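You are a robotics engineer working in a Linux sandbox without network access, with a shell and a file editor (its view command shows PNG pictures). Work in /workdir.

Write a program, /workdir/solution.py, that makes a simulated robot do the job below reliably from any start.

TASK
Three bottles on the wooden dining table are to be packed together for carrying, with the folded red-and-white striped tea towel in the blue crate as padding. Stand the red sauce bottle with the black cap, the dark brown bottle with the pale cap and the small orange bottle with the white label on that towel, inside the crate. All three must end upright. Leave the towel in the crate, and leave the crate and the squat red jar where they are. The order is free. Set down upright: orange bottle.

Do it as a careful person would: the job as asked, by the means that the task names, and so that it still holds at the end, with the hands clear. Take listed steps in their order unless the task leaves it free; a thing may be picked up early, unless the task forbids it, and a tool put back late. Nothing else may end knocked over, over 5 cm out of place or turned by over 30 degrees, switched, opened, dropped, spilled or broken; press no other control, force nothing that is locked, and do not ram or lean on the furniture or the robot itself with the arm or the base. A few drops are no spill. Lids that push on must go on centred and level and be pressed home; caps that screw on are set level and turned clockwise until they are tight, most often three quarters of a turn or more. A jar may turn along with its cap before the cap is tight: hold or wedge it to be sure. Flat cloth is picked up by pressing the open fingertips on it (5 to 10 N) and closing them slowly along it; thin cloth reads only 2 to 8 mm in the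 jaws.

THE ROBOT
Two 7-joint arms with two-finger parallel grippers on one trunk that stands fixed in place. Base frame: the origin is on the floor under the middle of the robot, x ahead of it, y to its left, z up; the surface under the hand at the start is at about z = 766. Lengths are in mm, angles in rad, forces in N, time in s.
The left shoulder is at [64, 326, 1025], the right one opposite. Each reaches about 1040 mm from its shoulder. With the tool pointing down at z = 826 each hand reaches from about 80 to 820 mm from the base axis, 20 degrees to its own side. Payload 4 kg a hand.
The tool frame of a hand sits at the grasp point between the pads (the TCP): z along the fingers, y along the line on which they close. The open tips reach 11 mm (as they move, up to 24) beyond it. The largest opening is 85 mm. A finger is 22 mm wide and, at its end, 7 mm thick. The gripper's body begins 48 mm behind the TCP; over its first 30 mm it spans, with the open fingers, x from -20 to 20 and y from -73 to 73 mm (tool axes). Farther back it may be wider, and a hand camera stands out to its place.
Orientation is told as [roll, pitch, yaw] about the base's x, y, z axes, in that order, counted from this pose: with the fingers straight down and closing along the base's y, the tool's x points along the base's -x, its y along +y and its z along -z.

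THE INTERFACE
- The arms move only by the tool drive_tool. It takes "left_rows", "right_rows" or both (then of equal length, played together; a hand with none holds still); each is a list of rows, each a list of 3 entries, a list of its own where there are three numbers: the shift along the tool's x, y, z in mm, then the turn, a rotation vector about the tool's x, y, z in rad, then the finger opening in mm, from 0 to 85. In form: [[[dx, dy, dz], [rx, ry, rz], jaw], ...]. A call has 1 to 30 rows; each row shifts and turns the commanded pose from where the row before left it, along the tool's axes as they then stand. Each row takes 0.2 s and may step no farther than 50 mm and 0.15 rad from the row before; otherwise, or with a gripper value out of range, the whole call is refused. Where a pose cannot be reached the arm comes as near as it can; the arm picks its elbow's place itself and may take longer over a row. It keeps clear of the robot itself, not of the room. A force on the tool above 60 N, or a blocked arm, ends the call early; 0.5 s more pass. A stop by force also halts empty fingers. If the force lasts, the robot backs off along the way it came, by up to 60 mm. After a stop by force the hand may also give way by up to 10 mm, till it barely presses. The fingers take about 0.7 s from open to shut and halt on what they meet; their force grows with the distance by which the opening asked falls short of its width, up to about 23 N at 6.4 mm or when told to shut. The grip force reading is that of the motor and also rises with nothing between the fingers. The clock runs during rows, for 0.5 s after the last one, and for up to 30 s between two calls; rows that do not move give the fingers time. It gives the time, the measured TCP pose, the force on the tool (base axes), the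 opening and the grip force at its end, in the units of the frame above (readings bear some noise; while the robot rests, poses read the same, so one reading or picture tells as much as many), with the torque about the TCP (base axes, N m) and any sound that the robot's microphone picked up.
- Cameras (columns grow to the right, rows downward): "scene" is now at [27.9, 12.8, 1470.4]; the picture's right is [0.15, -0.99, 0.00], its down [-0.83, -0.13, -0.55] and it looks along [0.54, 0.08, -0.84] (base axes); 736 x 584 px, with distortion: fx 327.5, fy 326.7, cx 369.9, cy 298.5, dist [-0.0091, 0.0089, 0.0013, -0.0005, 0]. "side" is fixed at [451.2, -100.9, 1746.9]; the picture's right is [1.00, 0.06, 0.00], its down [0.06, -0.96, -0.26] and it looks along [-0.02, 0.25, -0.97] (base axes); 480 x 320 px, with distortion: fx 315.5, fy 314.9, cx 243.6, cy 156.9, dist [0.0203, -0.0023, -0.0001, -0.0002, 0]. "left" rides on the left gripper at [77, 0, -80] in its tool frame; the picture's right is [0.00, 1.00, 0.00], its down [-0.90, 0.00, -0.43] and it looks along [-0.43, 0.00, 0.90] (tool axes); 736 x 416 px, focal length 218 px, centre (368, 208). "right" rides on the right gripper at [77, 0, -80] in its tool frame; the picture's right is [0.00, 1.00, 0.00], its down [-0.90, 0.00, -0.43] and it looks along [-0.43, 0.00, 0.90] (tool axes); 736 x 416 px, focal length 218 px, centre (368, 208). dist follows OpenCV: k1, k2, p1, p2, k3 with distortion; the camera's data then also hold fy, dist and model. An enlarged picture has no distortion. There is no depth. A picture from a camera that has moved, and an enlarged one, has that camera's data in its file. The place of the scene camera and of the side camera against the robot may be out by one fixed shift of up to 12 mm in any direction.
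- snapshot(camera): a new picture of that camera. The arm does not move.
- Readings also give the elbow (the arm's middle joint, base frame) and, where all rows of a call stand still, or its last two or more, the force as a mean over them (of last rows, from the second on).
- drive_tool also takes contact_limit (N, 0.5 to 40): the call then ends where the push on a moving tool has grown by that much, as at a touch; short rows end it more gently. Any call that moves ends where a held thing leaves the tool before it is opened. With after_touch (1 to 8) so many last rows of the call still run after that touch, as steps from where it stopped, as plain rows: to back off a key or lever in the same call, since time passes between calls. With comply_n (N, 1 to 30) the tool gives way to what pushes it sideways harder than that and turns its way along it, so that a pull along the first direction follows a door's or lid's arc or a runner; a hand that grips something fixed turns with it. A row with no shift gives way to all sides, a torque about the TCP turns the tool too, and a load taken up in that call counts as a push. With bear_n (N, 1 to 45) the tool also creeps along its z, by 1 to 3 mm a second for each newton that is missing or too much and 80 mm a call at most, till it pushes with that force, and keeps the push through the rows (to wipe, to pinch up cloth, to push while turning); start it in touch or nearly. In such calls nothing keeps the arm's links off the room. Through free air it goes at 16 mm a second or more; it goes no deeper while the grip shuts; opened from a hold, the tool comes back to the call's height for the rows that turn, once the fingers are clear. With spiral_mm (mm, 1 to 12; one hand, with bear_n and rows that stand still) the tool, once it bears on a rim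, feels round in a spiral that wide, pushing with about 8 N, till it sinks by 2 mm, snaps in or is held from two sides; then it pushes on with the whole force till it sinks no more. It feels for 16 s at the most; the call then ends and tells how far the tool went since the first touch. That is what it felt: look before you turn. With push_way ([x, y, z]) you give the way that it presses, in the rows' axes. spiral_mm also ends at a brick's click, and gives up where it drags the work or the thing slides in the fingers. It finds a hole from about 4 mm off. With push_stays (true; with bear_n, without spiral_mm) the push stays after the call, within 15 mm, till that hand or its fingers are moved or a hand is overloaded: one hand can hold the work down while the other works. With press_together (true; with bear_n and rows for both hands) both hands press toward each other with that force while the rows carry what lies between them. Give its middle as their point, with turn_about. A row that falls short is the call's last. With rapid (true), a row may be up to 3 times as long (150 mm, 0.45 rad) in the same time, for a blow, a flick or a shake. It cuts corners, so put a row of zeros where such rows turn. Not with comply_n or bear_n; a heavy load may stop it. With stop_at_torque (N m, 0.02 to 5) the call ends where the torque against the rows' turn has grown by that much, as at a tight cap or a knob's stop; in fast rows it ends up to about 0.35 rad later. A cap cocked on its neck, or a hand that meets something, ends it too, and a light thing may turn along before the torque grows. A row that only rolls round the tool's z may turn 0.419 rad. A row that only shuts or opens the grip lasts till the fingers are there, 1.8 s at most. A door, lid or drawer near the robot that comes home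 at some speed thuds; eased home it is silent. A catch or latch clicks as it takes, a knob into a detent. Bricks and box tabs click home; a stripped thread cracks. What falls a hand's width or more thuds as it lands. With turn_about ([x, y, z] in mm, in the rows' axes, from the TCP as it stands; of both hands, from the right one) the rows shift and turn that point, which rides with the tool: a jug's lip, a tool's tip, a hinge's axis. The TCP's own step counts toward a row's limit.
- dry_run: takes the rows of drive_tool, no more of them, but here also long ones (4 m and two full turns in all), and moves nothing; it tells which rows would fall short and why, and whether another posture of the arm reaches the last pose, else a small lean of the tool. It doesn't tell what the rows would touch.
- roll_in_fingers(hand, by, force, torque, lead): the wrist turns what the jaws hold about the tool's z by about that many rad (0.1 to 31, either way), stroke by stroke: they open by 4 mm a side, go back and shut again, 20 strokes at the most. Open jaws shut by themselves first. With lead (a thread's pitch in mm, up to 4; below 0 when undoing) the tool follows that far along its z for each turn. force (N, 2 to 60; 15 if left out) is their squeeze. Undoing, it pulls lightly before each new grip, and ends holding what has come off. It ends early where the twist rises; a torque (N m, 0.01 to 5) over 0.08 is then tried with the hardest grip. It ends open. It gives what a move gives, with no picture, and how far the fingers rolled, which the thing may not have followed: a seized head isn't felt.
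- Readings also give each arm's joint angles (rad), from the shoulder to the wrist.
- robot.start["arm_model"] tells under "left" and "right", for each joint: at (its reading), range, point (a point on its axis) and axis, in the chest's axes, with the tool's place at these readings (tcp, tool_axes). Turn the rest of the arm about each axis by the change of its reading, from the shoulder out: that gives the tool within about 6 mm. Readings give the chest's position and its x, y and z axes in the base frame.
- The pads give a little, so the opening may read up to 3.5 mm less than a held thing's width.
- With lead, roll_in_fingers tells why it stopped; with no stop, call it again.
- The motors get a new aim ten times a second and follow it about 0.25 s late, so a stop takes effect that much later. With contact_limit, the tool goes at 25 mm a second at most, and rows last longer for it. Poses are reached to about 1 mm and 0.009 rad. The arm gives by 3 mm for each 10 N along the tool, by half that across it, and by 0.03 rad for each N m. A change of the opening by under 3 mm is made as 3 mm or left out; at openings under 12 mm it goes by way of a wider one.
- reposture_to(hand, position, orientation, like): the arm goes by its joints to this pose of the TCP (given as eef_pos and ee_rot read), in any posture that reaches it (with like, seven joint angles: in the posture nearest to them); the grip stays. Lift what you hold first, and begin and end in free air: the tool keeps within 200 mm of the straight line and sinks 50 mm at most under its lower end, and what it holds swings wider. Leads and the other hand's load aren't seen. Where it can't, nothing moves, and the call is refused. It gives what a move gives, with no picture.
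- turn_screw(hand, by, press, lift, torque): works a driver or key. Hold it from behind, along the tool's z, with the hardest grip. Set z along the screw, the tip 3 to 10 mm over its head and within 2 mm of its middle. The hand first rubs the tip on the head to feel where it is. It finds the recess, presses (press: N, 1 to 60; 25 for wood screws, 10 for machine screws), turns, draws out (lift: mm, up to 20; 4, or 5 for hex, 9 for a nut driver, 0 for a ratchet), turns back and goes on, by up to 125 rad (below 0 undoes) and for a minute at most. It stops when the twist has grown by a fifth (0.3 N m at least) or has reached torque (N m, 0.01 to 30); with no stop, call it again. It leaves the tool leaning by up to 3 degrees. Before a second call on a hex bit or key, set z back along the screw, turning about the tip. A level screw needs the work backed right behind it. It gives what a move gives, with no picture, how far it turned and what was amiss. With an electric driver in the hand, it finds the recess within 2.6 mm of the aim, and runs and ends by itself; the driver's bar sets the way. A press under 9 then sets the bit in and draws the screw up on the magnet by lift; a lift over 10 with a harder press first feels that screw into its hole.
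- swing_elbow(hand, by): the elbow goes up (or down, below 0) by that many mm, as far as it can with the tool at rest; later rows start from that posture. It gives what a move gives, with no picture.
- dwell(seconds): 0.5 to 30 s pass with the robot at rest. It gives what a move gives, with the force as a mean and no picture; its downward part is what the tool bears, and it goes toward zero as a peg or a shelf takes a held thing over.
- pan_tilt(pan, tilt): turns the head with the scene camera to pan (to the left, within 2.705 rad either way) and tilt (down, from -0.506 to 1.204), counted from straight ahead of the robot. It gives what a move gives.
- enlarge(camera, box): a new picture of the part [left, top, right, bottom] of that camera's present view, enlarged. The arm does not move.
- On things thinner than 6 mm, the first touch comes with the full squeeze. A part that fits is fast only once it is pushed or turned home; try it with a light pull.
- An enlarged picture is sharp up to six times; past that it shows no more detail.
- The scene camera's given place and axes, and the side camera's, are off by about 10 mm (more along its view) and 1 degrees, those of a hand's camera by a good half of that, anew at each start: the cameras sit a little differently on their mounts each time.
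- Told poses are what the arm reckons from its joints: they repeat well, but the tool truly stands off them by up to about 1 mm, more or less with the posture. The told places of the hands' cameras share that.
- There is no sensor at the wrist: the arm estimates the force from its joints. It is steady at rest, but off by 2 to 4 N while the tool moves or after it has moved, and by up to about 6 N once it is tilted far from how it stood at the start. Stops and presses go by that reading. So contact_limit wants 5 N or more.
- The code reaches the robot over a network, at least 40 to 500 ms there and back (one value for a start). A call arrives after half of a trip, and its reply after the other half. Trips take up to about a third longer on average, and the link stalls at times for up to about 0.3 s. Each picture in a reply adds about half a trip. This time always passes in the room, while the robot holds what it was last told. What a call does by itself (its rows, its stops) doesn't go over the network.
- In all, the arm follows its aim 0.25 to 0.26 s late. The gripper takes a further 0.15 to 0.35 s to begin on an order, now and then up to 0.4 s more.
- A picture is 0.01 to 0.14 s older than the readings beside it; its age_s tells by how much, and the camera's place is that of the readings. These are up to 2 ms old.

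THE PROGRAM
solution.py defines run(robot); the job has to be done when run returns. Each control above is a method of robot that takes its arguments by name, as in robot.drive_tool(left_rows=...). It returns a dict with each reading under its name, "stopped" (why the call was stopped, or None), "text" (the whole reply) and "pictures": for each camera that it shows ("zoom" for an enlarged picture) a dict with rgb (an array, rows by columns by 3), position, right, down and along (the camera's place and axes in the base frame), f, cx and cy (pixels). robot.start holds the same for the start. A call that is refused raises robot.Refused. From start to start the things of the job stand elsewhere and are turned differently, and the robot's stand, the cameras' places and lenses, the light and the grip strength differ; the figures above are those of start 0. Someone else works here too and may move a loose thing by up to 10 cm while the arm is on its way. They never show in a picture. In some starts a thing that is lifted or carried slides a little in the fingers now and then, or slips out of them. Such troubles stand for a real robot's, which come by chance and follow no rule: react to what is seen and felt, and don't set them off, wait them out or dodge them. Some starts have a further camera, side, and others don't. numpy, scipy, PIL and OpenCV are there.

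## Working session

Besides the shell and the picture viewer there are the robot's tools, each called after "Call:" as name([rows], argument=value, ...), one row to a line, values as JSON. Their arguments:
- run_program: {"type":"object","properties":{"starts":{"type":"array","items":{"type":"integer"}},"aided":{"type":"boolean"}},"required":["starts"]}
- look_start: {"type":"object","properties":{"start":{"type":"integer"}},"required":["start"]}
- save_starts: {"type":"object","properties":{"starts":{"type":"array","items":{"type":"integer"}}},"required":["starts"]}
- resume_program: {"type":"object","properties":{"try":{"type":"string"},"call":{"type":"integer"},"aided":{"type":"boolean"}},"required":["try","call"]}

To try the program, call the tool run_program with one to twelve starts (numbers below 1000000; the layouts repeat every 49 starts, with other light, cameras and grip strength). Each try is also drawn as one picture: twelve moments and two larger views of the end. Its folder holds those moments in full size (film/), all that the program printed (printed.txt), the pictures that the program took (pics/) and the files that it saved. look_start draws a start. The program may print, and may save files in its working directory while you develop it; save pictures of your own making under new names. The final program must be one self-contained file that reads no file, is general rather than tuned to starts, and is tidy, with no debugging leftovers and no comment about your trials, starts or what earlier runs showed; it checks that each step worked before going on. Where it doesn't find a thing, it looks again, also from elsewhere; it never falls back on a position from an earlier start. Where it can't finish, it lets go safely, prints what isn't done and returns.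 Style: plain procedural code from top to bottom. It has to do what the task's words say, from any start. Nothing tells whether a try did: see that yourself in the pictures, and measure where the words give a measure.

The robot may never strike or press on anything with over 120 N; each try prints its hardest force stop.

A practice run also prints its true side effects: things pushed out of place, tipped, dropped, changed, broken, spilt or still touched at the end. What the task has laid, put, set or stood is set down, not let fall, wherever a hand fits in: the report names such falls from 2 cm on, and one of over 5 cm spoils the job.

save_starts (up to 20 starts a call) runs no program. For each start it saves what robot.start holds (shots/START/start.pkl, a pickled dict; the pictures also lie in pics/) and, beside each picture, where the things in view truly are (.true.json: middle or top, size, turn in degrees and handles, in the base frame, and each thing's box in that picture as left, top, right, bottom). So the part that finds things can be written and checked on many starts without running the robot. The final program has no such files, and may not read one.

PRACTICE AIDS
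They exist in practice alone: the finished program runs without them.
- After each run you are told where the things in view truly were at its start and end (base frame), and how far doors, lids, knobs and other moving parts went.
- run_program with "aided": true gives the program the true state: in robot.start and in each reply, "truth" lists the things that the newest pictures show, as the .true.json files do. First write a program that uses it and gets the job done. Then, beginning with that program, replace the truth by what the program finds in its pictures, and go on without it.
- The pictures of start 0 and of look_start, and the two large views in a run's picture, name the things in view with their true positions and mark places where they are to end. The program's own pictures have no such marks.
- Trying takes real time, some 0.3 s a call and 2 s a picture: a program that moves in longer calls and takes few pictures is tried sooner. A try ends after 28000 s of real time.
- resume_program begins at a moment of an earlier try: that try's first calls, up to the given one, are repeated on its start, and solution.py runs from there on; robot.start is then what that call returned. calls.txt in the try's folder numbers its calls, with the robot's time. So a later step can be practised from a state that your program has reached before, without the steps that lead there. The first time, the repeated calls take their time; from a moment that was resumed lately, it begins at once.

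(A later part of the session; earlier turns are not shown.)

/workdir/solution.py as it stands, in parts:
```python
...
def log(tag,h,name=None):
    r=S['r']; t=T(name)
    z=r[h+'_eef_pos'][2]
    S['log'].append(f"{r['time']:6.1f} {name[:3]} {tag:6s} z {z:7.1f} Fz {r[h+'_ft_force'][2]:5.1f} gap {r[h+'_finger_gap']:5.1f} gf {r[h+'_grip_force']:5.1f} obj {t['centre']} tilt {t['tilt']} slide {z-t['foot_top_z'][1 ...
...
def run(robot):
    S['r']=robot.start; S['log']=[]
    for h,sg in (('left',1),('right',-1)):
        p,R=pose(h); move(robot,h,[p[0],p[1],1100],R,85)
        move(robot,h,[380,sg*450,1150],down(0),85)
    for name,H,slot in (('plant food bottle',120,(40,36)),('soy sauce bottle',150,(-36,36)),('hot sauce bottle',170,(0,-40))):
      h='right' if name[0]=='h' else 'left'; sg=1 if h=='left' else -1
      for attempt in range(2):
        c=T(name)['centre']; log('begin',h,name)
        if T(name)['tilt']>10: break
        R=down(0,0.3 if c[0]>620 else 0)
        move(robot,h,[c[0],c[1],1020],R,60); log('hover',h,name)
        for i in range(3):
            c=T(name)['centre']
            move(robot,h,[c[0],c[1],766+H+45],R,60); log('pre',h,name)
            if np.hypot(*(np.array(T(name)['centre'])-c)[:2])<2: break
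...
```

Call:
run_program(starts=[1,4,5,6,7,8,9,10,11,12,13,14], aided=true)

```text
start 1: the program ran to its end; ended at 75 s after 47 calls; force stops 0; side effects: none; picture: runs/005_start1/film.png
truly, at the start (base frame, mm): hot sauce bottle middle [523.0, -311.0, 851.0], turned -119.0 degrees; folded tea towel middle [470.0, 30.0, 778.0], turned 90.0 degrees; soy sauce bottle middle [547.0, 224.0, 841.0], turned 26.0 degrees; plant food bottle middle [416.0, 345.0, 826.0], turned -154.0 degrees; recycling crate middle [470.0, 30.0, 816.0], turned 90.0 degrees; jar middle [650.0, 330.0, 826.0], turned 90.0 degrees
truly, at the end (base frame, mm): hot sauce bottle middle [470.0, -10.0, 872.0], turned -118.0 degrees; folded tea towel middle [470.0, 30.0, 778.0], turned 90.0 degrees; soy sauce bottle middle [434.0, 66.0, 862.0], turned 26.0 degrees; plant food bottle middle [511.0, 66.0, 847.0], turned -153.0 degrees; recycling crate middle [470.0, 30.0, 816.0], turned 90.0 degrees; jar middle [650.0, 330.0, 826.0], turned 90.0 degrees

start 4: the program ran to its end; ended at 91 s after 47 calls; force stops 0; side effects: none; picture: runs/005_start4/film.png
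truly, at the start (base frame, mm): hot sauce bottle middle [473.0, -152.0, 851.0], turned 63.0 degrees; folded tea towel middle [470.0, 30.0, 778.0], turned 90.0 degrees; soy sauce bottle middle [290.0, 352.0, 841.0], turned -109.0 degrees; plant food bottle middle [708.0, 260.0, 826.0], turned -1.0 degrees; recycling crate middle [470.0, 30.0, 816.0], turned 90.0 degrees; jar middle [650.0, 330.0, 826.0], turned 90.0 degrees
truly, at the end (base frame, mm): hot sauce bottle middle [470.0, -9.0, 872.0], turned 63.0 degrees; folded tea towel middle [470.0, 30.0, 778.0], turned 90.0 degrees; soy sauce bottle middle [433.0, 64.0, 862.0], turned -115.0 degrees; plant food bottle middle [508.0, 67.0, 847.0], turned -1.0 degrees; recycling crate middle [470.0, 30.0, 816.0], turned 90.0 degrees; jar middle [650.0, 330.0, 826.0], turned 90.0 degrees

start 5: the program ran to its end; ended at 70 s after 47 calls; force stops 0; side effects: none; picture: runs/005_start5/film.png
truly, at the start (base frame, mm): hot sauce bottle middle [353.0, -230.0, 851.0], turned 172.0 degrees; folded tea towel middle [470.0, 30.0, 778.0], turned 90.0 degrees; soy sauce bottle middle [355.0, 346.0, 841.0], turned 51.0 degrees; plant food bottle middle [281.0, 129.0, 826.0], turned -64.0 degrees; recycling crate middle [470.0, 30.0, 816.0], turned 90.0 degrees; jar middle [650.0, 330.0, 826.0], turned 90.0 degrees
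truly, at the end (base frame, mm): hot sauce bottle middle [470.0, -11.0, 872.0], turned 172.0 degrees; folded tea towel middle [470.0, 30.0, 778.0], turned 90.0 degrees; soy sauce bottle middle [434.0, 67.0, 862.0], turned 51.0 degrees; plant food bottle middle [509.0, 67.0, 847.0], turned -64.0 degrees; recycling crate middle [470.0, 30.0, 816.0], turned 90.0 degrees; jar middle [650.0, 330.0, 826.0], turned 90.0 degrees

start 6: the program ran to its end; ended at 73 s after 47 calls; force stops 0; side effects: none; picture: runs/005_start6/film.png
truly, at the start (base frame, mm): hot sauce bottle middle [379.0, -353.0, 851.0], turned -152.0 degrees; folded tea towel middle [470.0, 30.0, 778.0], turned 90.0 degrees; soy sauce bottle middle [450.0, 316.0, 841.0], turned -87.0 degrees; plant food bottle middle [602.0, 208.0, 826.0], turned 19.0 degrees; jar middle [650.0, 330.0, 826.0], turned 90.0 degrees; recycling crate middle [470.0, 30.0, 816.0], turned 90.0 degrees
truly, at the end (base frame, mm): hot sauce bottle middle [470.0, -11.0, 872.0], turned -152.0 degrees; folded tea towel middle [470.0, 30.0, 778.0], turned 90.0 degrees; soy sauce bottle middle [434.0, 66.0, 862.0], turned -85.0 degrees; plant food bottle middle [509.0, 67.0, 847.0], turned 25.0 degrees; recycling crate middle [470.0, 30.0, 816.0], turned 90.0 degrees; jar middle [650.0, 330.0, 826.0], turned 90.0 degrees

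start 7: the program ran to its end; ended at 81 s after 47 calls; force stops 0; side effects: none; picture: runs/005_start7/film.png
truly, at the start (base frame, mm): hot sauce bottle middle [474.0, -367.0, 851.0], turned 159.0 degrees; folded tea towel middle [470.0, 30.0, 778.0], turned 90.0 degrees; soy sauce bottle middle [302.0, 237.0, 841.0], turned -29.0 degrees; plant food bottle middle [637.0, 165.0, 826.0], turned 178.0 degrees; recycling crate middle [470.0, 30.0, 816.0], turned 90.0 degrees; jar middle [650.0, 330.0, 826.0], turned 90.0 degrees
truly, at the end (base frame, mm): hot sauce bottle middle [470.0, -10.0, 872.0], turned 159.0 degrees; folded tea towel middle [470.0, 30.0, 778.0], turned 90.0 degrees; soy sauce bottle middle [433.0, 66.0, 862.0], turned -28.0 degrees; plant food bottle middle [512.0, 66.0, 847.0], turned 178.0 degrees; recycling crate middle [470.0, 30.0, 816.0], turned 90.0 degrees; jar middle [650.0, 330.0, 826.0], turned 90.0 degrees

start 8: the program ran to its end; ended at 87 s after 54 calls; force stops 0; side effects: none; picture: runs/005_start8/film.png
truly, at the start (base frame, mm): hot sauce bottle middle [421.0, -268.0, 851.0], turned 141.0 degrees; folded tea towel middle [470.0, 30.0, 778.0], turned 90.0 degrees; soy sauce bottle middle [269.0, 332.0, 841.0], turned 22.0 degrees; plant food bottle middle [442.0, 219.0, 826.0], turned -143.0 degrees; recycling crate middle [470.0, 30.0, 816.0], turned 90.0 degrees; jar middle [650.0, 330.0, 826.0], turned 90.0 degrees
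truly, at the end (base frame, mm): hot sauce bottle middle [470.0, -9.0, 872.0], turned 140.0 degrees; folded tea towel middle [470.0, 30.0, 778.0], turned 90.0 degrees; soy sauce bottle middle [433.0, 68.0, 862.0], turned 22.0 degrees; plant food bottle middle [510.0, 65.0, 847.0], turned -135.0 degrees; recycling crate middle [470.0, 30.0, 816.0], turned 90.0 degrees; jar middle [650.0, 330.0, 826.0], turned 90.0 degrees

start 9: the program ran to its end; ended at 83 s after 47 calls; force stops 0; side effects: none; picture: runs/005_start9/film.png
truly, at the start (base frame, mm): hot sauce bottle middle [498.0, -344.0, 851.0], turned -20.0 degrees; folded tea towel middle [470.0, 30.0, 778.0], turned 90.0 degrees; soy sauce bottle middle [563.0, 289.0, 841.0], turned -17.0 degrees; plant food bottle middle [469.0, 263.0, 826.0], turned 38.0 degrees; jar middle [650.0, 330.0, 826.0], turned 90.0 degrees; recycling crate middle [470.0, 30.0, 816.0], turned 90.0 degrees
truly, at the end (base frame, mm): hot sauce bottle middle [469.0, -9.0, 872.0], turned -20.0 degrees; folded tea towel middle [470.0, 30.0, 778.0], turned 90.0 degrees; soy sauce bottle middle [433.0, 66.0, 862.0], turned -17.0 degrees; plant food bottle middle [509.0, 66.0, 847.0], turned 38.0 degrees; recycling crate middle [470.0, 30.0, 816.0], turned 90.0 degrees; jar middle [650.0, 330.0, 826.0], turned 90.0 degrees

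start 10: the program ran to its end; ended at 70 s after 47 calls; force stops 0; side effects: none; picture: runs/005_start10/film.png
truly, at the start (base frame, mm): hot sauce bottle middle [312.0, -290.0, 851.0], turned 92.0 degrees; folded tea towel middle [470.0, 30.0, 778.0], turned 90.0 degrees; soy sauce bottle middle [238.0, 121.0, 841.0], turned -31.0 degrees; plant food bottle middle [645.0, 205.0, 826.0], turned -104.0 degrees; recycling crate middle [470.0, 30.0, 816.0], turned 90.0 degrees; jar middle [650.0, 330.0, 826.0], turned 90.0 degrees
truly, at the end (base frame, mm): hot sauce bottle middle [313.0, -291.0, 851.0], turned 99.0 degrees; folded tea towel middle [470.0, 30.0, 778.0], turned 90.0 degrees; soy sauce bottle middle [434.0, 66.0, 862.0], turned -31.0 degrees; plant food bottle middle [512.0, 66.0, 847.0], turned -102.0 degrees; jar middle [650.0, 330.0, 826.0], turned 90.0 degrees; recycling crate middle [470.0, 30.0, 816.0], turned 90.0 degrees

start 11: the program ran to its end; ended at 77 s after 47 calls; force stops 0; side effects: none; picture: runs/005_start11/film.png
truly, at the start (base frame, mm): hot sauce bottle middle [451.0, -322.0, 851.0], turned -45.0 degrees; folded tea towel middle [470.0, 30.0, 778.0], turned 90.0 degrees; soy sauce bottle middle [259.0, 104.0, 841.0], turned -56.0 degrees; plant food bottle middle [654.0, 126.0, 826.0], turned -134.0 degrees; recycling crate middle [470.0, 30.0, 816.0], turned 90.0 degrees; jar middle [650.0, 330.0, 826.0], turned 90.0 degrees
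truly, at the end (base frame, mm): hot sauce bottle middle [470.0, -10.0, 872.0], turned -45.0 degrees; folded tea towel middle [470.0, 30.0, 778.0], turned 90.0 degrees; soy sauce bottle middle [435.0, 65.0, 862.0], turned -59.0 degrees; plant food bottle middle [511.0, 66.0, 847.0], turned -135.0 degrees; recycling crate middle [470.0, 30.0, 816.0], turned 90.0 degrees; jar middle [650.0, 330.0, 826.0], turned 90.0 degrees

start 12: the program ran to its end; ended at 94 s after 54 calls; force stops 0; side effects: none; picture: runs/005_start12/film.png
truly, at the start (base frame, mm): hot sauce bottle middle [272.0, -234.0, 851.0], turned -49.0 degrees; folded tea towel middle [470.0, 30.0, 778.0], turned 90.0 degrees; soy sauce bottle middle [393.0, 269.0, 841.0], turned 85.0 degrees; plant food bottle middle [300.0, 295.0, 826.0], turned 147.0 degrees; recycling crate middle [470.0, 30.0, 816.0], turned 90.0 degrees; jar middle [650.0, 330.0, 826.0], turned 90.0 degrees
truly, at the end (base frame, mm): hot sauce bottle middle [472.0, -8.0, 872.0], turned -46.0 degrees; folded tea towel middle [470.0, 30.0, 778.0], turned 90.0 degrees; soy sauce bottle middle [434.0, 66.0, 862.0], turned 79.0 degrees; plant food bottle middle [509.0, 66.0, 847.0], turned 146.0 degrees; recycling crate middle [470.0, 30.0, 816.0], turned 90.0 degrees; jar middle [650.0, 330.0, 826.0], turned 90.0 degrees

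start 13: the program ran to its end; ended at 72 s after 47 calls; force stops 0; side effects: none; picture: runs/005_start13/film.png
truly, at the start (base frame, mm): hot sauce bottle middle [472.0, -184.0, 851.0], turned -36.0 degrees; folded tea towel middle [470.0, 30.0, 778.0], turned 90.0 degrees; soy sauce bottle middle [307.0, 427.0, 841.0], turned 179.0 degrees; plant food bottle middle [487.0, 281.0, 826.0], turned 65.0 degrees; jar middle [650.0, 330.0, 826.0], turned 90.0 degrees; recycling crate middle [470.0, 30.0, 816.0], turned 90.0 degrees
truly, at the end (base frame, mm): hot sauce bottle middle [470.0, -9.0, 872.0], turned -40.0 degrees; folded tea towel middle [470.0, 30.0, 778.0], turned 90.0 degrees; soy sauce bottle middle [434.0, 66.0, 862.0], turned 179.0 degrees; plant food bottle middle [510.0, 66.0, 847.0], turned 64.0 degrees; recycling crate middle [470.0, 30.0, 816.0], turned 90.0 degrees; jar middle [650.0, 330.0, 826.0], turned 90.0 degrees

start 14: the program ran to its end; ended at 74 s after 47 calls; force stops 0; side effects: none; picture: runs/005_start14/film.png
truly, at the start (base frame, mm): hot sauce bottle middle [448.0, -343.0, 851.0], turned 153.0 degrees; folded tea towel middle [470.0, 30.0, 778.0], turned 90.0 degrees; soy sauce bottle middle [246.0, 408.0, 841.0], turned -91.0 degrees; plant food bottle middle [659.0, 141.0, 826.0], turned -14.0 degrees; recycling crate middle [470.0, 30.0, 816.0], turned 90.0 degrees; jar middle [650.0, 330.0, 826.0], turned 90.0 degrees
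truly, at the end (base frame, mm): hot sauce bottle middle [470.0, -11.0, 872.0], turned 153.0 degrees; folded tea towel middle [470.0, 30.0, 778.0], turned 90.0 degrees; soy sauce bottle middle [435.0, 65.0, 862.0], turned -91.0 degrees; plant food bottle middle [510.0, 66.0, 847.0], turned -14.0 degrees; recycling crate middle [470.0, 30.0, 816.0], turned 90.0 degrees; jar middle [650.0, 330.0, 826.0], turned 90.0 degrees
```

```bash
cd /workdir; cat > tools/ev.py <<'E'
import glob,sys,re
for f in sorted(glob.glob(f'runs/{sys.argv[1]}_start*/log.txt')):
    L=open(f).read().splitlines(); prev=None; pc=None
    for i,l in enumerate(L):
        w=l.split(); tag=w[2]; sl=float(re.search(r'slide +(\S+)',l).group(1)); c=eval(re.search(r'obj (\[.*?\])',l).group(1))
        if tag in('hover','pre','at','shut') and max(abs(c[0]-pc[0]),abs(c[1]-pc[1]))>2: print(f[5:16],'MOVED',L[i-1],'\n'+' '*17,l)
        if tag in('l1','l2','l3','c1','c2','d1','d2','lost','touch') and (abs(sl-prev)>2.2 or tag=='lost'): print(f[5:16],l)
        prev=sl; pc=c
E
python3 tools/ev.py 005; grep hot runs/005_start10/log.txt
```

```text
005_start1/   18.8 pla c1     z  1060.0 Fz  -1.5 gap  21.1 gf  44.1 obj [464.0, 206.0, 998.0] tilt 0 slide   2.0  
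005_start1/   61.9 hot l3     z  1111.1 Fz  -4.6 gap  27.2 gf  44.2 obj [524.0, -311.0, 1022.0] tilt 1 slide   4.1  
005_start10   58.6 hot l1     z   991.5 Fz  -0.7 gap   0.0 gf  25.6 obj [312.0, -291.0, 851.0] tilt 0 slide  55.5 stopped in row 2 (right hand): the held thing left the tool; the comma 
005_start10   60.7 hot lost   z   991.5 Fz  -0.6 gap   0.0 gf  25.3 obj [312.0, -291.0, 851.0] tilt 0 slide  55.5  
005_start10   66.7 hot l1     z   991.1 Fz  -2.0 gap   0.0 gf  22.6 obj [313.0, -291.0, 851.0] tilt 0 slide  55.1 stopped in row 2 (right hand): the held thing left the tool; the comma 
005_start10   68.7 hot lost   z   991.1 Fz  -1.8 gap   0.0 gf  22.7 obj [313.0, -291.0, 851.0] tilt 0 slide  55.1  
005_start11   18.2 pla l1     z   941.2 Fz  -2.0 gap  21.1 gf  31.0 obj [655.0, 127.0, 880.0] tilt 1 slide   1.2  
005_start11   24.8 pla d1     z   995.5 Fz  -0.3 gap  21.1 gf  30.5 obj [510.0, 67.0, 932.0] tilt 1 slide   3.5  
005_start12   39.7 soy l1     z   971.1 Fz   0.1 gap   0.0 gf  25.7 obj [391.0, 264.0, 842.0] tilt 2 slide  53.1 stopped in row 2 (left hand): the held thing left the tool; the comman 
005_start12   42.0 soy lost   z   971.1 Fz   0.1 gap   0.0 gf  25.7 obj [392.0, 267.0, 841.0] tilt 0 slide  55.1  
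005_start12   82.3 hot c1     z  1111.2 Fz  -2.3 gap  27.3 gf  32.1 obj [372.0, -122.0, 1024.0] tilt 0 slide   2.2  
005_start13   64.7 hot d1     z  1046.4 Fz  -3.2 gap  27.2 gf  42.3 obj [470.0, -10.0, 961.0] tilt 0 slide   0.4  
005_start4/   51.1 soy c1     z  1090.0 Fz  -2.7 gap  27.2 gf  34.1 obj [361.0, 210.0, 1013.0] tilt 0 slide   2.0  
005_start6/   23.0 pla touch  z   907.5 Fz   2.1 gap  21.3 gf  21.7 obj [509.0, 67.0, 847.0] tilt 0 slide   0.5 stopped in row 9 (left hand): the force on the tool changed by as much 
005_start8/   18.9 pla l3     z  1061.3 Fz  -2.9 gap  21.1 gf  25.7 obj [442.0, 219.0, 998.0] tilt 0 slide   3.3  
005_start8/   61.7 hot l1     z   990.9 Fz  -0.2 gap   0.0 gf  20.5 obj [426.0, -270.0, 851.0] tilt 0 slide  54.9 stopped in row 2 (right hand): the held thing left the tool; the comma 
005_start8/   63.9 hot lost   z   990.9 Fz  -0.5 gap   0.0 gf  21.2 obj [426.0, -270.0, 851.0] tilt 0 slide  54.9  
  52.0 hot begin  z  1150.7 Fz   0.4 gap  85.3 gf   0.0 obj [312.0, -290.0, 851.0] tilt 0 slide 214.7  
  54.4 hot hover  z  1020.6 Fz  -0.5 gap  60.5 gf   0.0 obj [312.0, -290.0, 851.0] tilt 0 slide  84.6  
  55.1 hot pre    z   981.3 Fz  -1.4 gap  60.5 gf   0.1 obj [312.0, -290.0, 851.0] tilt 0 slide  45.3  
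  56.1 hot at     z   933.0 Fz  -0.5 gap  60.5 gf   0.1 obj [312.0, -290.0, 851.0] tilt 0 slide  -3.0  
  57.5 hot shut   z   933.3 Fz   0.1 gap  27.3 gf  32.0 obj [312.0, -290.0, 851.0] tilt 0 slide  -2.7  
  58.6 hot l1     z   991.5 Fz  -0.7 gap   0.0 gf  25.6 obj [312.0, -291.0, 851.0] tilt 0 slide  55.5 stopped in row 2 (right hand): the held thing left the tool; the comma 
  60.7 hot lost   z   991.5 Fz  -0.6 gap   0.0 gf  25.3 obj [312.0, -291.0, 851.0] tilt 0 slide  55.5  
  61.7 hot begin  z  1059.4 Fz  -0.4 gap  60.5 gf   0.2 obj [312.0, -291.0, 851.0] tilt 0 slide 123.4  
  62.5 hot hover  z  1020.0 Fz   0.3 gap  60.5 gf   0.1 obj [312.0, -291.0, 851.0] tilt 0 slide  84.0  
  63.2 hot pre    z   981.1 Fz  -0.9 gap  60.5 gf   0.1 obj [312.0, -291.0, 851.0] tilt 0 slide  45.1  
  64.2 hot at     z   934.6 Fz   0.0 gap  60.5 gf   0.1 obj [312.0, -291.0, 851.0] tilt 0 slide  -1.4  
  65.5 hot shut   z   934.2 Fz   0.0 gap  27.3 gf  31.9 obj [312.0, -291.0, 851.0] tilt 0 slide  -1.8  
  66.7 hot l1     z   991.1 Fz  -2.0 gap   0.0 gf  22.6 obj [313.0, -291.0, 851.0] tilt 0 slide  55.1 stopped in row 2 (right hand): the held thing left the tool; the comma 
  68.7 hot lost   z   991.1 Fz  -1.8 gap   0.0 gf  22.7 obj [313.0, -291.0, 851.0] tilt 0 slide  55.1  
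```

```bash
cd /workdir; cat > tools/ev2.py <<'E'
import glob,sys,re,json
nm={'pla':'plant food bottle','soy':'soy sauce bottle','hot':'hot sauce bottle'}
for f in sorted(glob.glob(f'runs/{sys.argv[1]}_start*/log.txt')):
    s=int(re.search(r'start(\d+)',f).group(1))%49
    th={}
    for g in glob.glob(f'shots/{s}/pics/*.true.json'):
        for t in json.load(open(g))['things']: th[t['name']]=t
    seen=set()
    for l in open(f):
        w=l.split()
        if w[2]=='begin' and w[1] not in seen:
            seen.add(w[1]); c=eval(re.search(r'obj (\[.*?\])',l).group(1)); c0=th[nm[w[1]]]['centre']
            if max(abs(c[0]-c0[0]),abs(c[1]-c0[1]))>2: print(f,w[1],c0,c)
E
python3 tools/ev2.py 005; sed -i 's/for attempt in range(2)/for attempt in range(5)/' solution.py
```

```text
(no output)
```

Call:
run_program(starts=[15,16,17,18,19,20,21,22,23,24,25,26], aided=true)

```text
start 15: the program ran to its end; ended at 85 s after 54 calls; force stops 0; side effects: none; picture: runs/006_start15/film.png
truly, at the start (base frame, mm): hot sauce bottle middle [263.0, -403.0, 851.0], turned 41.0 degrees; folded tea towel middle [470.0, 30.0, 778.0], turned 90.0 degrees; soy sauce bottle middle [550.0, 371.0, 841.0], turned -159.0 degrees; plant food bottle middle [427.0, 313.0, 826.0], turned 73.0 degrees; recycling crate middle [470.0, 30.0, 816.0], turned 90.0 degrees; jar middle [650.0, 330.0, 826.0], turned 90.0 degrees
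truly, at the end (base frame, mm): hot sauce bottle middle [470.0, -9.0, 872.0], turned 43.0 degrees; folded tea towel middle [470.0, 30.0, 778.0], turned 90.0 degrees; soy sauce bottle middle [434.0, 67.0, 862.0], turned -156.0 degrees; plant food bottle middle [510.0, 65.0, 847.0], turned 78.0 degrees; recycling crate middle [470.0, 30.0, 816.0], turned 90.0 degrees; jar middle [650.0, 330.0, 826.0], turned 90.0 degrees

start 16: the program ran to its end; ended at 118 s after 75 calls; force stops 0; side effects: none; picture: runs/006_start16/film.png
truly, at the start (base frame, mm): hot sauce bottle middle [553.0, -189.0, 851.0], turned 32.0 degrees; folded tea towel middle [470.0, 30.0, 778.0], turned 90.0 degrees; soy sauce bottle middle [309.0, 395.0, 841.0], turned -45.0 degrees; plant food bottle middle [256.0, 219.0, 826.0], turned 14.0 degrees; recycling crate middle [470.0, 30.0, 816.0], turned 90.0 degrees; jar middle [650.0, 330.0, 826.0], turned 90.0 degrees
truly, at the end (base frame, mm): hot sauce bottle middle [469.0, -9.0, 872.0], turned 27.0 degrees; folded tea towel middle [470.0, 30.0, 778.0], turned 90.0 degrees; soy sauce bottle middle [309.0, 395.0, 841.0], turned -45.0 degrees; plant food bottle middle [509.0, 67.0, 847.0], turned 13.0 degrees; recycling crate middle [470.0, 30.0, 816.0], turned 90.0 degrees; jar middle [650.0, 330.0, 826.0], turned 90.0 degrees

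start 17: the program ran to its end; ended at 82 s after 47 calls; force stops 0; side effects: none; picture: runs/006_start17/film.png
truly, at the start (base frame, mm): hot sauce bottle middle [285.0, -221.0, 851.0], turned -130.0 degrees; folded tea towel middle [470.0, 30.0, 778.0], turned 90.0 degrees; soy sauce bottle middle [404.0, 305.0, 841.0], turned 99.0 degrees; plant food bottle middle [693.0, 114.0, 826.0], turned 173.0 degrees; recycling crate middle [470.0, 30.0, 816.0], turned 90.0 degrees; jar middle [650.0, 330.0, 826.0], turned 90.0 degrees
truly, at the end (base frame, mm): hot sauce bottle middle [470.0, -11.0, 872.0], turned -130.0 degrees; folded tea towel middle [470.0, 30.0, 778.0], turned 90.0 degrees; soy sauce bottle middle [435.0, 67.0, 862.0], turned 99.0 degrees; plant food bottle middle [511.0, 66.0, 847.0], turned 172.0 degrees; recycling crate middle [470.0, 30.0, 816.0], turned 90.0 degrees; jar middle [650.0, 330.0, 826.0], turned 90.0 degrees

start 18: the program ran to its end; ended at 84 s after 61 calls; force stops 0; side effects: none; picture: runs/006_start18/film.png
truly, at the start (base frame, mm): hot sauce bottle middle [410.0, -341.0, 851.0], turned -7.0 degrees; folded tea towel middle [470.0, 30.0, 778.0], turned 90.0 degrees; soy sauce bottle middle [287.0, 375.0, 841.0], turned -172.0 degrees; plant food bottle middle [365.0, 308.0, 826.0], turned -110.0 degrees; jar middle [650.0, 330.0, 826.0], turned 90.0 degrees; recycling crate middle [470.0, 30.0, 816.0], turned 90.0 degrees
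truly, at the end (base frame, mm): hot sauce bottle middle [471.0, -10.0, 872.0], turned -9.0 degrees; folded tea towel middle [470.0, 30.0, 778.0], turned 90.0 degrees; soy sauce bottle middle [433.0, 67.0, 862.0], turned -171.0 degrees; plant food bottle middle [509.0, 66.0, 847.0], turned -116.0 degrees; recycling crate middle [470.0, 30.0, 816.0], turned 90.0 degrees; jar middle [650.0, 330.0, 826.0], turned 90.0 degrees

start 19: the program ran to its end; ended at 70 s after 47 calls; force stops 0; side effects: none; picture: runs/006_start19/film.png
truly, at the start (base frame, mm): hot sauce bottle middle [269.0, -244.0, 851.0], turned -90.0 degrees; folded tea towel middle [470.0, 30.0, 778.0], turned 90.0 degrees; soy sauce bottle middle [286.0, 184.0, 841.0], turned -72.0 degrees; plant food bottle middle [460.0, 381.0, 826.0], turned 72.0 degrees; recycling crate middle [470.0, 30.0, 816.0], turned 90.0 degrees; jar middle [650.0, 330.0, 826.0], turned 90.0 degrees
truly, at the end (base frame, mm): hot sauce bottle middle [470.0, -8.0, 872.0], turned -90.0 degrees; folded tea towel middle [470.0, 30.0, 778.0], turned 90.0 degrees; soy sauce bottle middle [434.0, 65.0, 862.0], turned -73.0 degrees; plant food bottle middle [509.0, 67.0, 847.0], turned 72.0 degrees; recycling crate middle [470.0, 30.0, 816.0], turned 90.0 degrees; jar middle [650.0, 330.0, 826.0], turned 90.0 degrees

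start 20: the program ran to its end; ended at 72 s after 47 calls; force stops 0; side effects: none; picture: runs/006_start20/film.png
truly, at the start (base frame, mm): hot sauce bottle middle [270.0, -241.0, 851.0], turned 127.0 degrees; folded tea towel middle [470.0, 30.0, 778.0], turned 90.0 degrees; soy sauce bottle middle [427.0, 233.0, 841.0], turned -24.0 degrees; plant food bottle middle [318.0, 327.0, 826.0], turned -27.0 degrees; recycling crate middle [470.0, 30.0, 816.0], turned 90.0 degrees; jar middle [650.0, 330.0, 826.0], turned 90.0 degrees
truly, at the end (base frame, mm): hot sauce bottle middle [470.0, -9.0, 872.0], turned 126.0 degrees; folded tea towel middle [470.0, 30.0, 778.0], turned 90.0 degrees; soy sauce bottle middle [434.0, 66.0, 862.0], turned -24.0 degrees; plant food bottle middle [509.0, 66.0, 847.0], turned -27.0 degrees; recycling crate middle [470.0, 30.0, 816.0], turned 90.0 degrees; jar middle [650.0, 330.0, 826.0], turned 90.0 degrees

start 21: the program ran to its end; ended at 85 s after 47 calls; force stops 0; side effects: none; picture: runs/006_start21/film.png
truly, at the start (base frame, mm): hot sauce bottle middle [409.0, -179.0, 851.0], turned 131.0 degrees; folded tea towel middle [470.0, 30.0, 778.0], turned 90.0 degrees; soy sauce bottle middle [467.0, 369.0, 841.0], turned 103.0 degrees; plant food bottle middle [619.0, 219.0, 826.0], turned 157.0 degrees; jar middle [650.0, 330.0, 826.0], turned 90.0 degrees; recycling crate middle [470.0, 30.0, 816.0], turned 90.0 degrees
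truly, at the end (base frame, mm): hot sauce bottle middle [471.0, -9.0, 872.0], turned 131.0 degrees; folded tea towel middle [470.0, 30.0, 778.0], turned 90.0 degrees; soy sauce bottle middle [434.0, 66.0, 862.0], turned 104.0 degrees; plant food bottle middle [510.0, 67.0, 847.0], turned 157.0 degrees; recycling crate middle [470.0, 30.0, 816.0], turned 90.0 degrees; jar middle [650.0, 330.0, 826.0], turned 90.0 degrees

start 22: the program ran to its end; ended at 91 s after 54 calls; force stops 0; side effects: none; picture: runs/006_start22/film.png
truly, at the start (base frame, mm): hot sauce bottle middle [429.0, -339.0, 851.0], turned -83.0 degrees; folded tea towel middle [470.0, 30.0, 778.0], turned 90.0 degrees; soy sauce bottle middle [285.0, 293.0, 841.0], turned -100.0 degrees; plant food bottle middle [509.0, 285.0, 826.0], turned 55.0 degrees; recycling crate middle [470.0, 30.0, 816.0], turned 90.0 degrees; jar middle [650.0, 330.0, 826.0], turned 90.0 degrees
truly, at the end (base frame, mm): hot sauce bottle middle [469.0, -10.0, 872.0], turned -83.0 degrees; folded tea towel middle [470.0, 30.0, 778.0], turned 90.0 degrees; soy sauce bottle middle [435.0, 67.0, 862.0], turned -99.0 degrees; plant food bottle middle [515.0, 67.0, 847.0], turned 63.0 degrees; recycling crate middle [470.0, 30.0, 816.0], turned 90.0 degrees; jar middle [650.0, 330.0, 826.0], turned 90.0 degrees

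start 23: the program ran to its end; ended at 72 s after 47 calls; force stops 0; side effects: none; picture: runs/006_start23/film.png
truly, at the start (base frame, mm): hot sauce bottle middle [269.0, -208.0, 851.0], turned -142.0 degrees; folded tea towel middle [470.0, 30.0, 778.0], turned 90.0 degrees; soy sauce bottle middle [432.0, 313.0, 841.0], turned 82.0 degrees; plant food bottle middle [270.0, 298.0, 826.0], turned 24.0 degrees; recycling crate middle [470.0, 30.0, 816.0], turned 90.0 degrees; jar middle [650.0, 330.0, 826.0], turned 90.0 degrees
truly, at the end (base frame, mm): hot sauce bottle middle [470.0, -11.0, 872.0], turned -138.0 degrees; folded tea towel middle [470.0, 30.0, 778.0], turned 90.0 degrees; soy sauce bottle middle [434.0, 65.0, 862.0], turned 82.0 degrees; plant food bottle middle [510.0, 67.0, 847.0], turned 24.0 degrees; recycling crate middle [470.0, 30.0, 816.0], turned 90.0 degrees; jar middle [650.0, 330.0, 826.0], turned 90.0 degrees

start 24: the program ran to its end; ended at 78 s after 47 calls; force stops 0; side effects: none; picture: runs/006_start24/film.png
truly, at the start (base frame, mm): hot sauce bottle middle [466.0, -391.0, 851.0], turned 68.0 degrees; folded tea towel middle [470.0, 30.0, 778.0], turned 90.0 degrees; soy sauce bottle middle [398.0, 293.0, 841.0], turned 149.0 degrees; plant food bottle middle [562.0, 334.0, 826.0], turned -63.0 degrees; recycling crate middle [470.0, 30.0, 816.0], turned 90.0 degrees; jar middle [650.0, 330.0, 826.0], turned 90.0 degrees
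truly, at the end (base frame, mm): hot sauce bottle middle [469.0, -10.0, 872.0], turned 69.0 degrees; folded tea towel middle [470.0, 30.0, 778.0], turned 90.0 degrees; soy sauce bottle middle [433.0, 65.0, 862.0], turned 149.0 degrees; plant food bottle middle [511.0, 66.0, 847.0], turned -63.0 degrees; recycling crate middle [470.0, 30.0, 816.0], turned 90.0 degrees; jar middle [650.0, 330.0, 826.0], turned 90.0 degrees

start 25: the program ran to its end; ended at 77 s after 47 calls; force stops 0; side effects: none; picture: runs/006_start25/film.png
truly, at the start (base frame, mm): hot sauce bottle middle [528.0, -201.0, 851.0], turned 180.0 degrees; folded tea towel middle [470.0, 30.0, 778.0], turned 90.0 degrees; soy sauce bottle middle [311.0, 294.0, 841.0], turned 108.0 degrees; plant food bottle middle [632.0, 178.0, 826.0], turned -17.0 degrees; jar middle [650.0, 330.0, 826.0], turned 90.0 degrees; recycling crate middle [470.0, 30.0, 816.0], turned 90.0 degrees
truly, at the end (base frame, mm): hot sauce bottle middle [470.0, -9.0, 872.0], turned 177.0 degrees; folded tea towel middle [470.0, 30.0, 778.0], turned 90.0 degrees; soy sauce bottle middle [434.0, 67.0, 862.0], turned 110.0 degrees; plant food bottle middle [511.0, 66.0, 847.0], turned -17.0 degrees; recycling crate middle [470.0, 30.0, 816.0], turned 90.0 degrees; jar middle [650.0, 330.0, 826.0], turned 90.0 degrees

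start 26: the program ran to its end; ended at 93 s after 47 calls; force stops 0; side effects: none; picture: runs/006_start26/film.png
truly, at the start (base frame, mm): hot sauce bottle middle [277.0, -109.0, 851.0], turned -111.0 degrees; folded tea towel middle [470.0, 30.0, 778.0], turned 90.0 degrees; soy sauce bottle middle [300.0, 442.0, 841.0], turned 113.0 degrees; plant food bottle middle [606.0, 241.0, 826.0], turned 133.0 degrees; jar middle [650.0, 330.0, 826.0], turned 90.0 degrees; recycling crate middle [470.0, 30.0, 816.0], turned 90.0 degrees
truly, at the end (base frame, mm): hot sauce bottle middle [469.0, -11.0, 872.0], turned -111.0 degrees; folded tea towel middle [470.0, 30.0, 778.0], turned 90.0 degrees; soy sauce bottle middle [432.0, 66.0, 862.0], turned 116.0 degrees; plant food bottle middle [510.0, 65.0, 847.0], turned 134.0 degrees; recycling crate middle [470.0, 30.0, 816.0], turned 90.0 degrees; jar middle [650.0, 330.0, 826.0], turned 90.0 degrees
```

```bash
cd /workdir; python3 tools/ev2.py 006; python3 tools/ev.py 006 | cut -c1-150; grep soy runs/006_start16/log.txt | grep -E 'shut|l1' | cut -c1-130; grep -h shut runs/00[56]*/log.txt | awk '{print $2,$11}' | grep hot | sort -k2 -n | tr '\n' ' '
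```

```text
006_start15   35.1 soy l1     z   971.4 Fz  -0.6 gap   0.0 gf  29.1 obj [550.0, 372.0, 841.0] tilt 0 slide  55.4 stopped in row 2 (left hand): the hel
006_start15   37.3 soy lost   z   971.3 Fz  -0.8 gap   0.0 gf  29.8 obj [550.0, 372.0, 841.0] tilt 0 slide  55.3  
006_start15   70.5 hot l3     z  1111.3 Fz  -4.6 gap  27.2 gf  37.4 obj [263.0, -403.0, 1026.0] tilt 0 slide   0.3  
006_start16   42.8 soy lost   z  1010.7 Fz   0.2 gap   0.0 gf  33.6 obj [309.0, 395.0, 841.0] tilt 0 slide  94.7  
006_start16   53.6 soy lost   z  1020.4 Fz   2.0 gap   0.0 gf  32.8 obj [309.0, 395.0, 841.0] tilt 0 slide 104.4  
006_start16   63.1 soy lost   z  1020.4 Fz   1.9 gap   0.0 gf  32.3 obj [309.0, 395.0, 841.0] tilt 0 slide 104.4  
006_start16   72.5 soy lost   z  1020.4 Fz   2.0 gap   0.0 gf  29.3 obj [309.0, 395.0, 841.0] tilt 0 slide 104.4  
006_start16   81.7 soy lost   z  1020.4 Fz   2.0 gap   0.0 gf  33.8 obj [309.0, 395.0, 841.0] tilt 0 slide 104.4  
006_start16   94.2 hot l1     z   992.3 Fz  -2.3 gap   0.0 gf  30.9 obj [553.0, -185.0, 851.0] tilt 0 slide  56.3 stopped in row 2 (right hand): the h
006_start16   96.5 hot lost   z   992.1 Fz  -2.3 gap   0.0 gf  31.1 obj [553.0, -185.0, 851.0] tilt 0 slide  56.1  
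006_start16  103.9 hot l1     z   991.2 Fz  -4.8 gap  27.2 gf  41.3 obj [553.0, -184.0, 905.0] tilt 1 slide   1.2  
006_start18   19.0 pla c2     z  1061.1 Fz  -2.5 gap  21.2 gf  29.9 obj [510.0, 66.0, 1000.0] tilt 0 slide   1.1  
006_start18   20.2 pla d1     z   996.8 Fz  -0.7 gap  21.2 gf  29.7 obj [509.0, 66.0, 932.0] tilt 0 slide   4.8  
006_start18   32.5 soy l1     z   971.1 Fz  -0.2 gap   0.0 gf  23.4 obj [288.0, 375.0, 841.0] tilt 0 slide  55.1 stopped in row 2 (left hand): the hel
006_start18   34.5 soy lost   z   971.1 Fz  -0.1 gap   0.0 gf  23.3 obj [288.0, 375.0, 841.0] tilt 0 slide  55.1  
006_start18   43.0 soy l3     z  1091.4 Fz  -3.1 gap  27.2 gf  29.9 obj [288.0, 374.0, 1012.0] tilt 0 slide   4.4  
006_start18   62.6 hot l1     z   990.9 Fz   0.0 gap   0.0 gf  24.1 obj [408.0, -341.0, 851.0] tilt 0 slide  54.9 stopped in row 2 (right hand): the h
006_start18   64.7 hot lost   z   990.9 Fz   0.1 gap   0.0 gf  24.4 obj [408.0, -341.0, 851.0] tilt 0 slide  54.9  
006_start18   75.1 hot c1     z  1110.9 Fz  -2.9 gap  27.2 gf  29.3 obj [440.0, -175.0, 1024.0] tilt 0 slide   1.9  
006_start22   15.5 pla l1     z   941.1 Fz  -0.8 gap   0.0 gf  14.9 obj [510.0, 289.0, 827.0] tilt 5 slide  52.1 stopped in row 2 (left hand): the hel
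006_start22   17.8 pla lost   z   940.9 Fz  -0.7 gap   0.0 gf  14.7 obj [510.0, 283.0, 826.0] tilt 0 slide  54.9  
006_start22   27.3 pla l2     z  1001.5 Fz  -1.4 gap  21.2 gf   0.5 obj [515.0, 283.0, 936.0] tilt 0 slide   5.5  
006_start22   37.6 pla touch  z   908.4 Fz   1.2 gap  21.2 gf  21.5 obj [516.0, 67.0, 847.0] tilt 0 slide   1.4 stopped in row 8 (left hand): the forc
006_start22   56.0 soy c2     z  1090.0 Fz  -4.7 gap  27.3 gf  21.8 obj [434.0, 67.0, 1013.0] tilt 0 slide   2.0  
006_start22   57.4 soy d1     z  1026.5 Fz  -3.5 gap  27.3 gf  21.7 obj [434.0, 67.0, 947.0] tilt 0 slide   4.5  
006_start23   41.8 soy d1     z  1026.4 Fz  -3.2 gap  27.3 gf  39.6 obj [433.0, 66.0, 949.0] tilt 0 slide   2.4  
006_start26   53.4 soy c2     z  1090.4 Fz  -3.7 gap  27.2 gf  38.0 obj [432.0, 66.0, 1013.0] tilt 1 slide   1.4  
006_start26   57.2 soy d2     z   966.2 Fz  -4.5 gap  27.2 gf  37.8 obj [433.0, 66.0, 887.0] tilt 0 slide   4.2  
  39.5 soy shut   z  1012.8 Fz   1.6 gap   0.0 gf  33.2 obj [309.0, 395.0, 841.0] tilt 0 slide  96.8  
  40.5 soy l1     z  1010.8 Fz   0.4 gap   0.0 gf  33.2 obj [309.0, 395.0, 841.0] tilt 0 slide  94.8  
  50.4 soy shut   z  1020.4 Fz   2.0 gap   0.0 gf  32.0 obj [309.0, 395.0, 841.0] tilt 0 slide 104.4  
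  51.3 soy l1     z  1020.4 Fz   2.0 gap   0.0 gf  31.8 obj [309.0, 395.0, 841.0] tilt 0 slide 104.4  
  59.8 soy shut   z  1020.4 Fz   1.9 gap   0.0 gf  31.7 obj [309.0, 395.0, 841.0] tilt 0 slide 104.4  
  60.8 soy l1     z  1020.4 Fz   2.0 gap   0.0 gf  31.8 obj [309.0, 395.0, 841.0] tilt 0 slide 104.4  
  69.2 soy shut   z  1020.4 Fz   2.2 gap   0.0 gf  28.7 obj [309.0, 395.0, 841.0] tilt 0 slide 104.4  
  70.2 soy l1     z  1020.4 Fz   2.0 gap   0.0 gf  28.4 obj [309.0, 395.0, 841.0] tilt 0 slide 104.4  
  78.5 soy shut   z  1020.4 Fz   2.0 gap   0.0 gf  33.9 obj [309.0, 395.0, 841.0] tilt 0 slide 104.4  
  79.4 soy l1     z  1020.4 Fz   2.0 gap   0.0 gf  34.1 obj [309.0, 395.0, 841.0] tilt 0 slide 104.4  
hot 19.9 hot 21.4 hot 21.6 hot 23.8 hot 25.9 hot 25.9 hot 27.1 hot 27.3 hot 29.6 hot 29.8 hot 30.8 hot 31.9 hot 32.0 hot 32.9 hot 33.8 hot 35.8 hot 37.5 hot 37.6 hot 38.1 hot 39.3 hot 39.8 hot 41.4 hot 41.6 hot 42.2 hot 42.4 hot 43.0 hot 43.7 hot 44.4 
```

```bash
cd /workdir; grep soy runs/006_start16/log.txt | head -8 | cut -c1-250; ls runs/006_start16/film; python3 - <<'E'
import pickle,os,numpy as np
np.set_printoptions(precision=2,suppress=True,linewidth=200)
for s in range(39):
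    d=pickle.load(open(f'shots/{s}/start.pkl','rb'))
    print(s,np.array(d['left_joint angles']),np.array(d['right_joint angles']))
E
```

```text
  32.4 soy begin  z  1029.0 Fz   0.8 gap  55.2 gf   0.2 obj [309.0, 395.0, 841.0] tilt 0 slide 113.0  
  35.7 soy hover  z  1022.6 Fz   0.0 gap  60.0 gf   0.0 obj [309.0, 395.0, 841.0] tilt 0 slide 106.6  
  36.8 soy pre    z  1020.2 Fz   1.2 gap  60.0 gf   0.1 obj [309.0, 395.0, 841.0] tilt 0 slide 104.2  
  37.7 soy at     z  1012.7 Fz   2.6 gap  60.0 gf   0.0 obj [309.0, 395.0, 841.0] tilt 0 slide  96.7  
  39.5 soy shut   z  1012.8 Fz   1.6 gap   0.0 gf  33.2 obj [309.0, 395.0, 841.0] tilt 0 slide  96.8  
  40.5 soy l1     z  1010.8 Fz   0.4 gap   0.0 gf  33.2 obj [309.0, 395.0, 841.0] tilt 0 slide  94.8  
  42.8 soy lost   z  1010.7 Fz   0.2 gap   0.0 gf  33.6 obj [309.0, 395.0, 841.0] tilt 0 slide  94.7  
  44.0 soy begin  z  1035.7 Fz  -0.4 gap  60.4 gf   0.0 obj [309.0, 395.0, 841.0] tilt 0 slide 119.7  
00_0s.png
01_15s.png
02_26s.png
03_32s.png
04_43s.png
05_54s.png
06_66s.png
07_78s.png
08_91s.png
09_97s.png
10_110s.png
11_118s.png
0 [ 2.33 -0.77  1.35  1.52  0.77  1.76  2.26] [ 0.26  0.38 -0.43  1.28  0.15  1.52  2.47]
1 [-0.59  0.33 -1.23  1.55  0.31  1.48  2.49] [ 0.31  0.39 -0.39  1.27  0.14  1.51  2.46]
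2 [-0.3   0.4  -0.76  1.43  0.27  1.42  2.69] [-0.07  0.35 -0.74  1.52  0.24  1.36  2.46]
3 [-0.42  0.36 -0.84  1.43  0.27  1.47  2.73] [-0.03  0.36 -0.72  1.46  0.24  1.41  2.45]
4 [-0.45  0.29 -0.74  1.45  0.2   1.48  2.85] [ 0.66  0.31 -0.12  1.54  0.04  1.29  2.36]
5 [ 2.28 -0.63  1.59  1.4   0.63  1.7   2.55] [-0.03  0.57 -0.7   1.32  0.36  1.37  2.48]
6 [ 0.39  0.56  0.85  1.33 -0.42  1.43 -2.69] [-0.28  0.54 -0.96  1.36  0.43  1.46  2.49]
7 [-0.15  0.53 -0.79  1.35  0.37  1.41  2.52] [-0.01  0.34 -0.65  1.49  0.2   1.39  2.49]
8 [-0.35  0.22 -0.53  1.47  0.11  1.48  2.96] [ 0.14  0.36 -0.56  1.32  0.18  1.51  2.47]
9 [-0.36  0.41 -0.82  1.46  0.3   1.4   2.67] [-0.    0.27 -0.58  1.37  0.14  1.55  2.57]
10 [ 0.04  0.16 -0.36  1.51  0.06  1.49  2.75] [ 0.13  0.35 -0.56  1.34  0.18  1.49  2.47]
11 [ 0.05  0.22 -0.44  1.45  0.09  1.49  2.65] [ 0.    0.28 -0.59  1.38  0.16  1.52  2.56]
12 [-0.8   0.53 -1.42  1.49  0.52  1.57  2.54] [ 0.33  0.43 -0.38  1.4   0.16  1.33  2.42]
13 [ 0.55  0.54  1.2   1.51 -0.51  1.44 -2.47] [ 0.32  0.4  -0.39  1.27  0.15  1.5   2.45]
14 [-0.86  0.44 -1.36  1.47  0.43  1.58  2.66] [-0.2   0.53 -0.82  1.39  0.38  1.39  2.52]
15 [-0.73  0.49 -1.25  1.59  0.47  1.41  2.58] [ 0.17  0.41 -0.54  1.45  0.21  1.34  2.42]
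16 [-0.78  0.49 -1.35  1.5   0.48  1.53  2.58] [ 0.29  0.38 -0.39  1.29  0.14  1.5   2.48]
17 [-0.12  0.34 -0.46  1.41  0.15  1.43  2.8 ] [ 0.05  0.57 -0.64  1.24  0.33  1.43  2.48]
18 [ 0.58  0.44  1.08  1.45 -0.39  1.48 -2.64] [ 0.18  0.36 -0.49  1.4   0.17  1.42  2.48]
19 [ 0.58  0.4   1.2   1.44 -0.38  1.55 -2.55] [ 0.39  0.4  -0.29  1.24  0.11  1.51  2.47]
20 [ 2.16 -0.75  1.26  1.58  0.73  1.77  2.32] [ 0.1   0.58 -0.57  1.26  0.3   1.38  2.49]
21 [ 0.27  0.31  0.62  1.61 -0.18  1.28 -2.76] [ 0.66  0.28 -0.11  1.41  0.03  1.45  2.37]
22 [-0.61  0.48 -1.23  1.36  0.45  1.61  2.57] [ 0.29  0.38 -0.38  1.35  0.14  1.44  2.47]
23 [ 0.03  0.58  0.8   1.3  -0.41  1.42 -2.4 ] [ 0.35  0.41 -0.33  1.4   0.13  1.35  2.46]
24 [-0.74  0.44 -1.28  1.41  0.42  1.59  2.64] [ 0.21  0.36 -0.47  1.34  0.16  1.47  2.48]
25 [-0.15  0.34 -0.48  1.49  0.16  1.35  2.8 ] [-0.03  0.33 -0.67  1.45  0.2   1.43  2.49]
26 [ 0.26  0.29  0.64  1.55 -0.18  1.35 -2.74] [ 0.67  0.26 -0.08  1.35  0.02  1.54  2.39]
27 [ 0.63  0.53  1.08  1.34 -0.46  1.54 -2.74] [ 0.33  0.39 -0.35  1.3   0.13  1.48  2.47]
28 [ 0.04  0.14 -0.33  1.52  0.04  1.49  2.78] [-0.05  0.33 -0.7   1.47  0.21  1.41  2.48]
29 [ 1.87 -0.5   1.39  1.6   0.49  1.64  2.66] [ 0.78  0.35 -0.    1.5   0.    1.29  2.36]
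30 [ 2.33 -0.74  1.48  1.6   0.74  1.61  2.29] [ 0.05  0.37 -0.65  1.42  0.22  1.43  2.45]
31 [ 2.42 -0.76  1.43  1.47  0.76  1.74  2.25] [ 0.39  0.42 -0.32  1.27  0.13  1.47  2.45]
32 [ 0.16  0.22  0.58  1.42 -0.12  1.53 -2.73] [ 0.79  0.36 -0.01  1.44  0.    1.35  2.34]
33 [-0.14  0.28 -0.4   1.41  0.11  1.47  2.89] [-0.22  0.29 -0.85  1.43  0.22  1.51  2.52]
34 [-0.74  0.51 -1.36  1.47  0.5   1.56  2.54] [ 0.09  0.4  -0.62  1.47  0.23  1.34  2.42]
35 [ 0.13  0.29  0.54  1.43 -0.15  1.46 -2.73] [ 0.3   0.39 -0.4   1.26  0.15  1.52  2.46]
36 [ 2.22 -0.73  1.3   1.53  0.72  1.78  2.32] [ 0.07  0.38 -0.64  1.42  0.23  1.42  2.43]
37 [-0.64  0.47 -1.48  1.52  0.46  1.57  2.31] [-0.46  0.56 -1.12  1.47  0.5   1.42  2.46]
38 [ 0.66  0.41  1.17  1.55 -0.38  1.43 -2.62] [ 0.14  0.59 -0.55  1.23  0.3   1.4   2.48]
```

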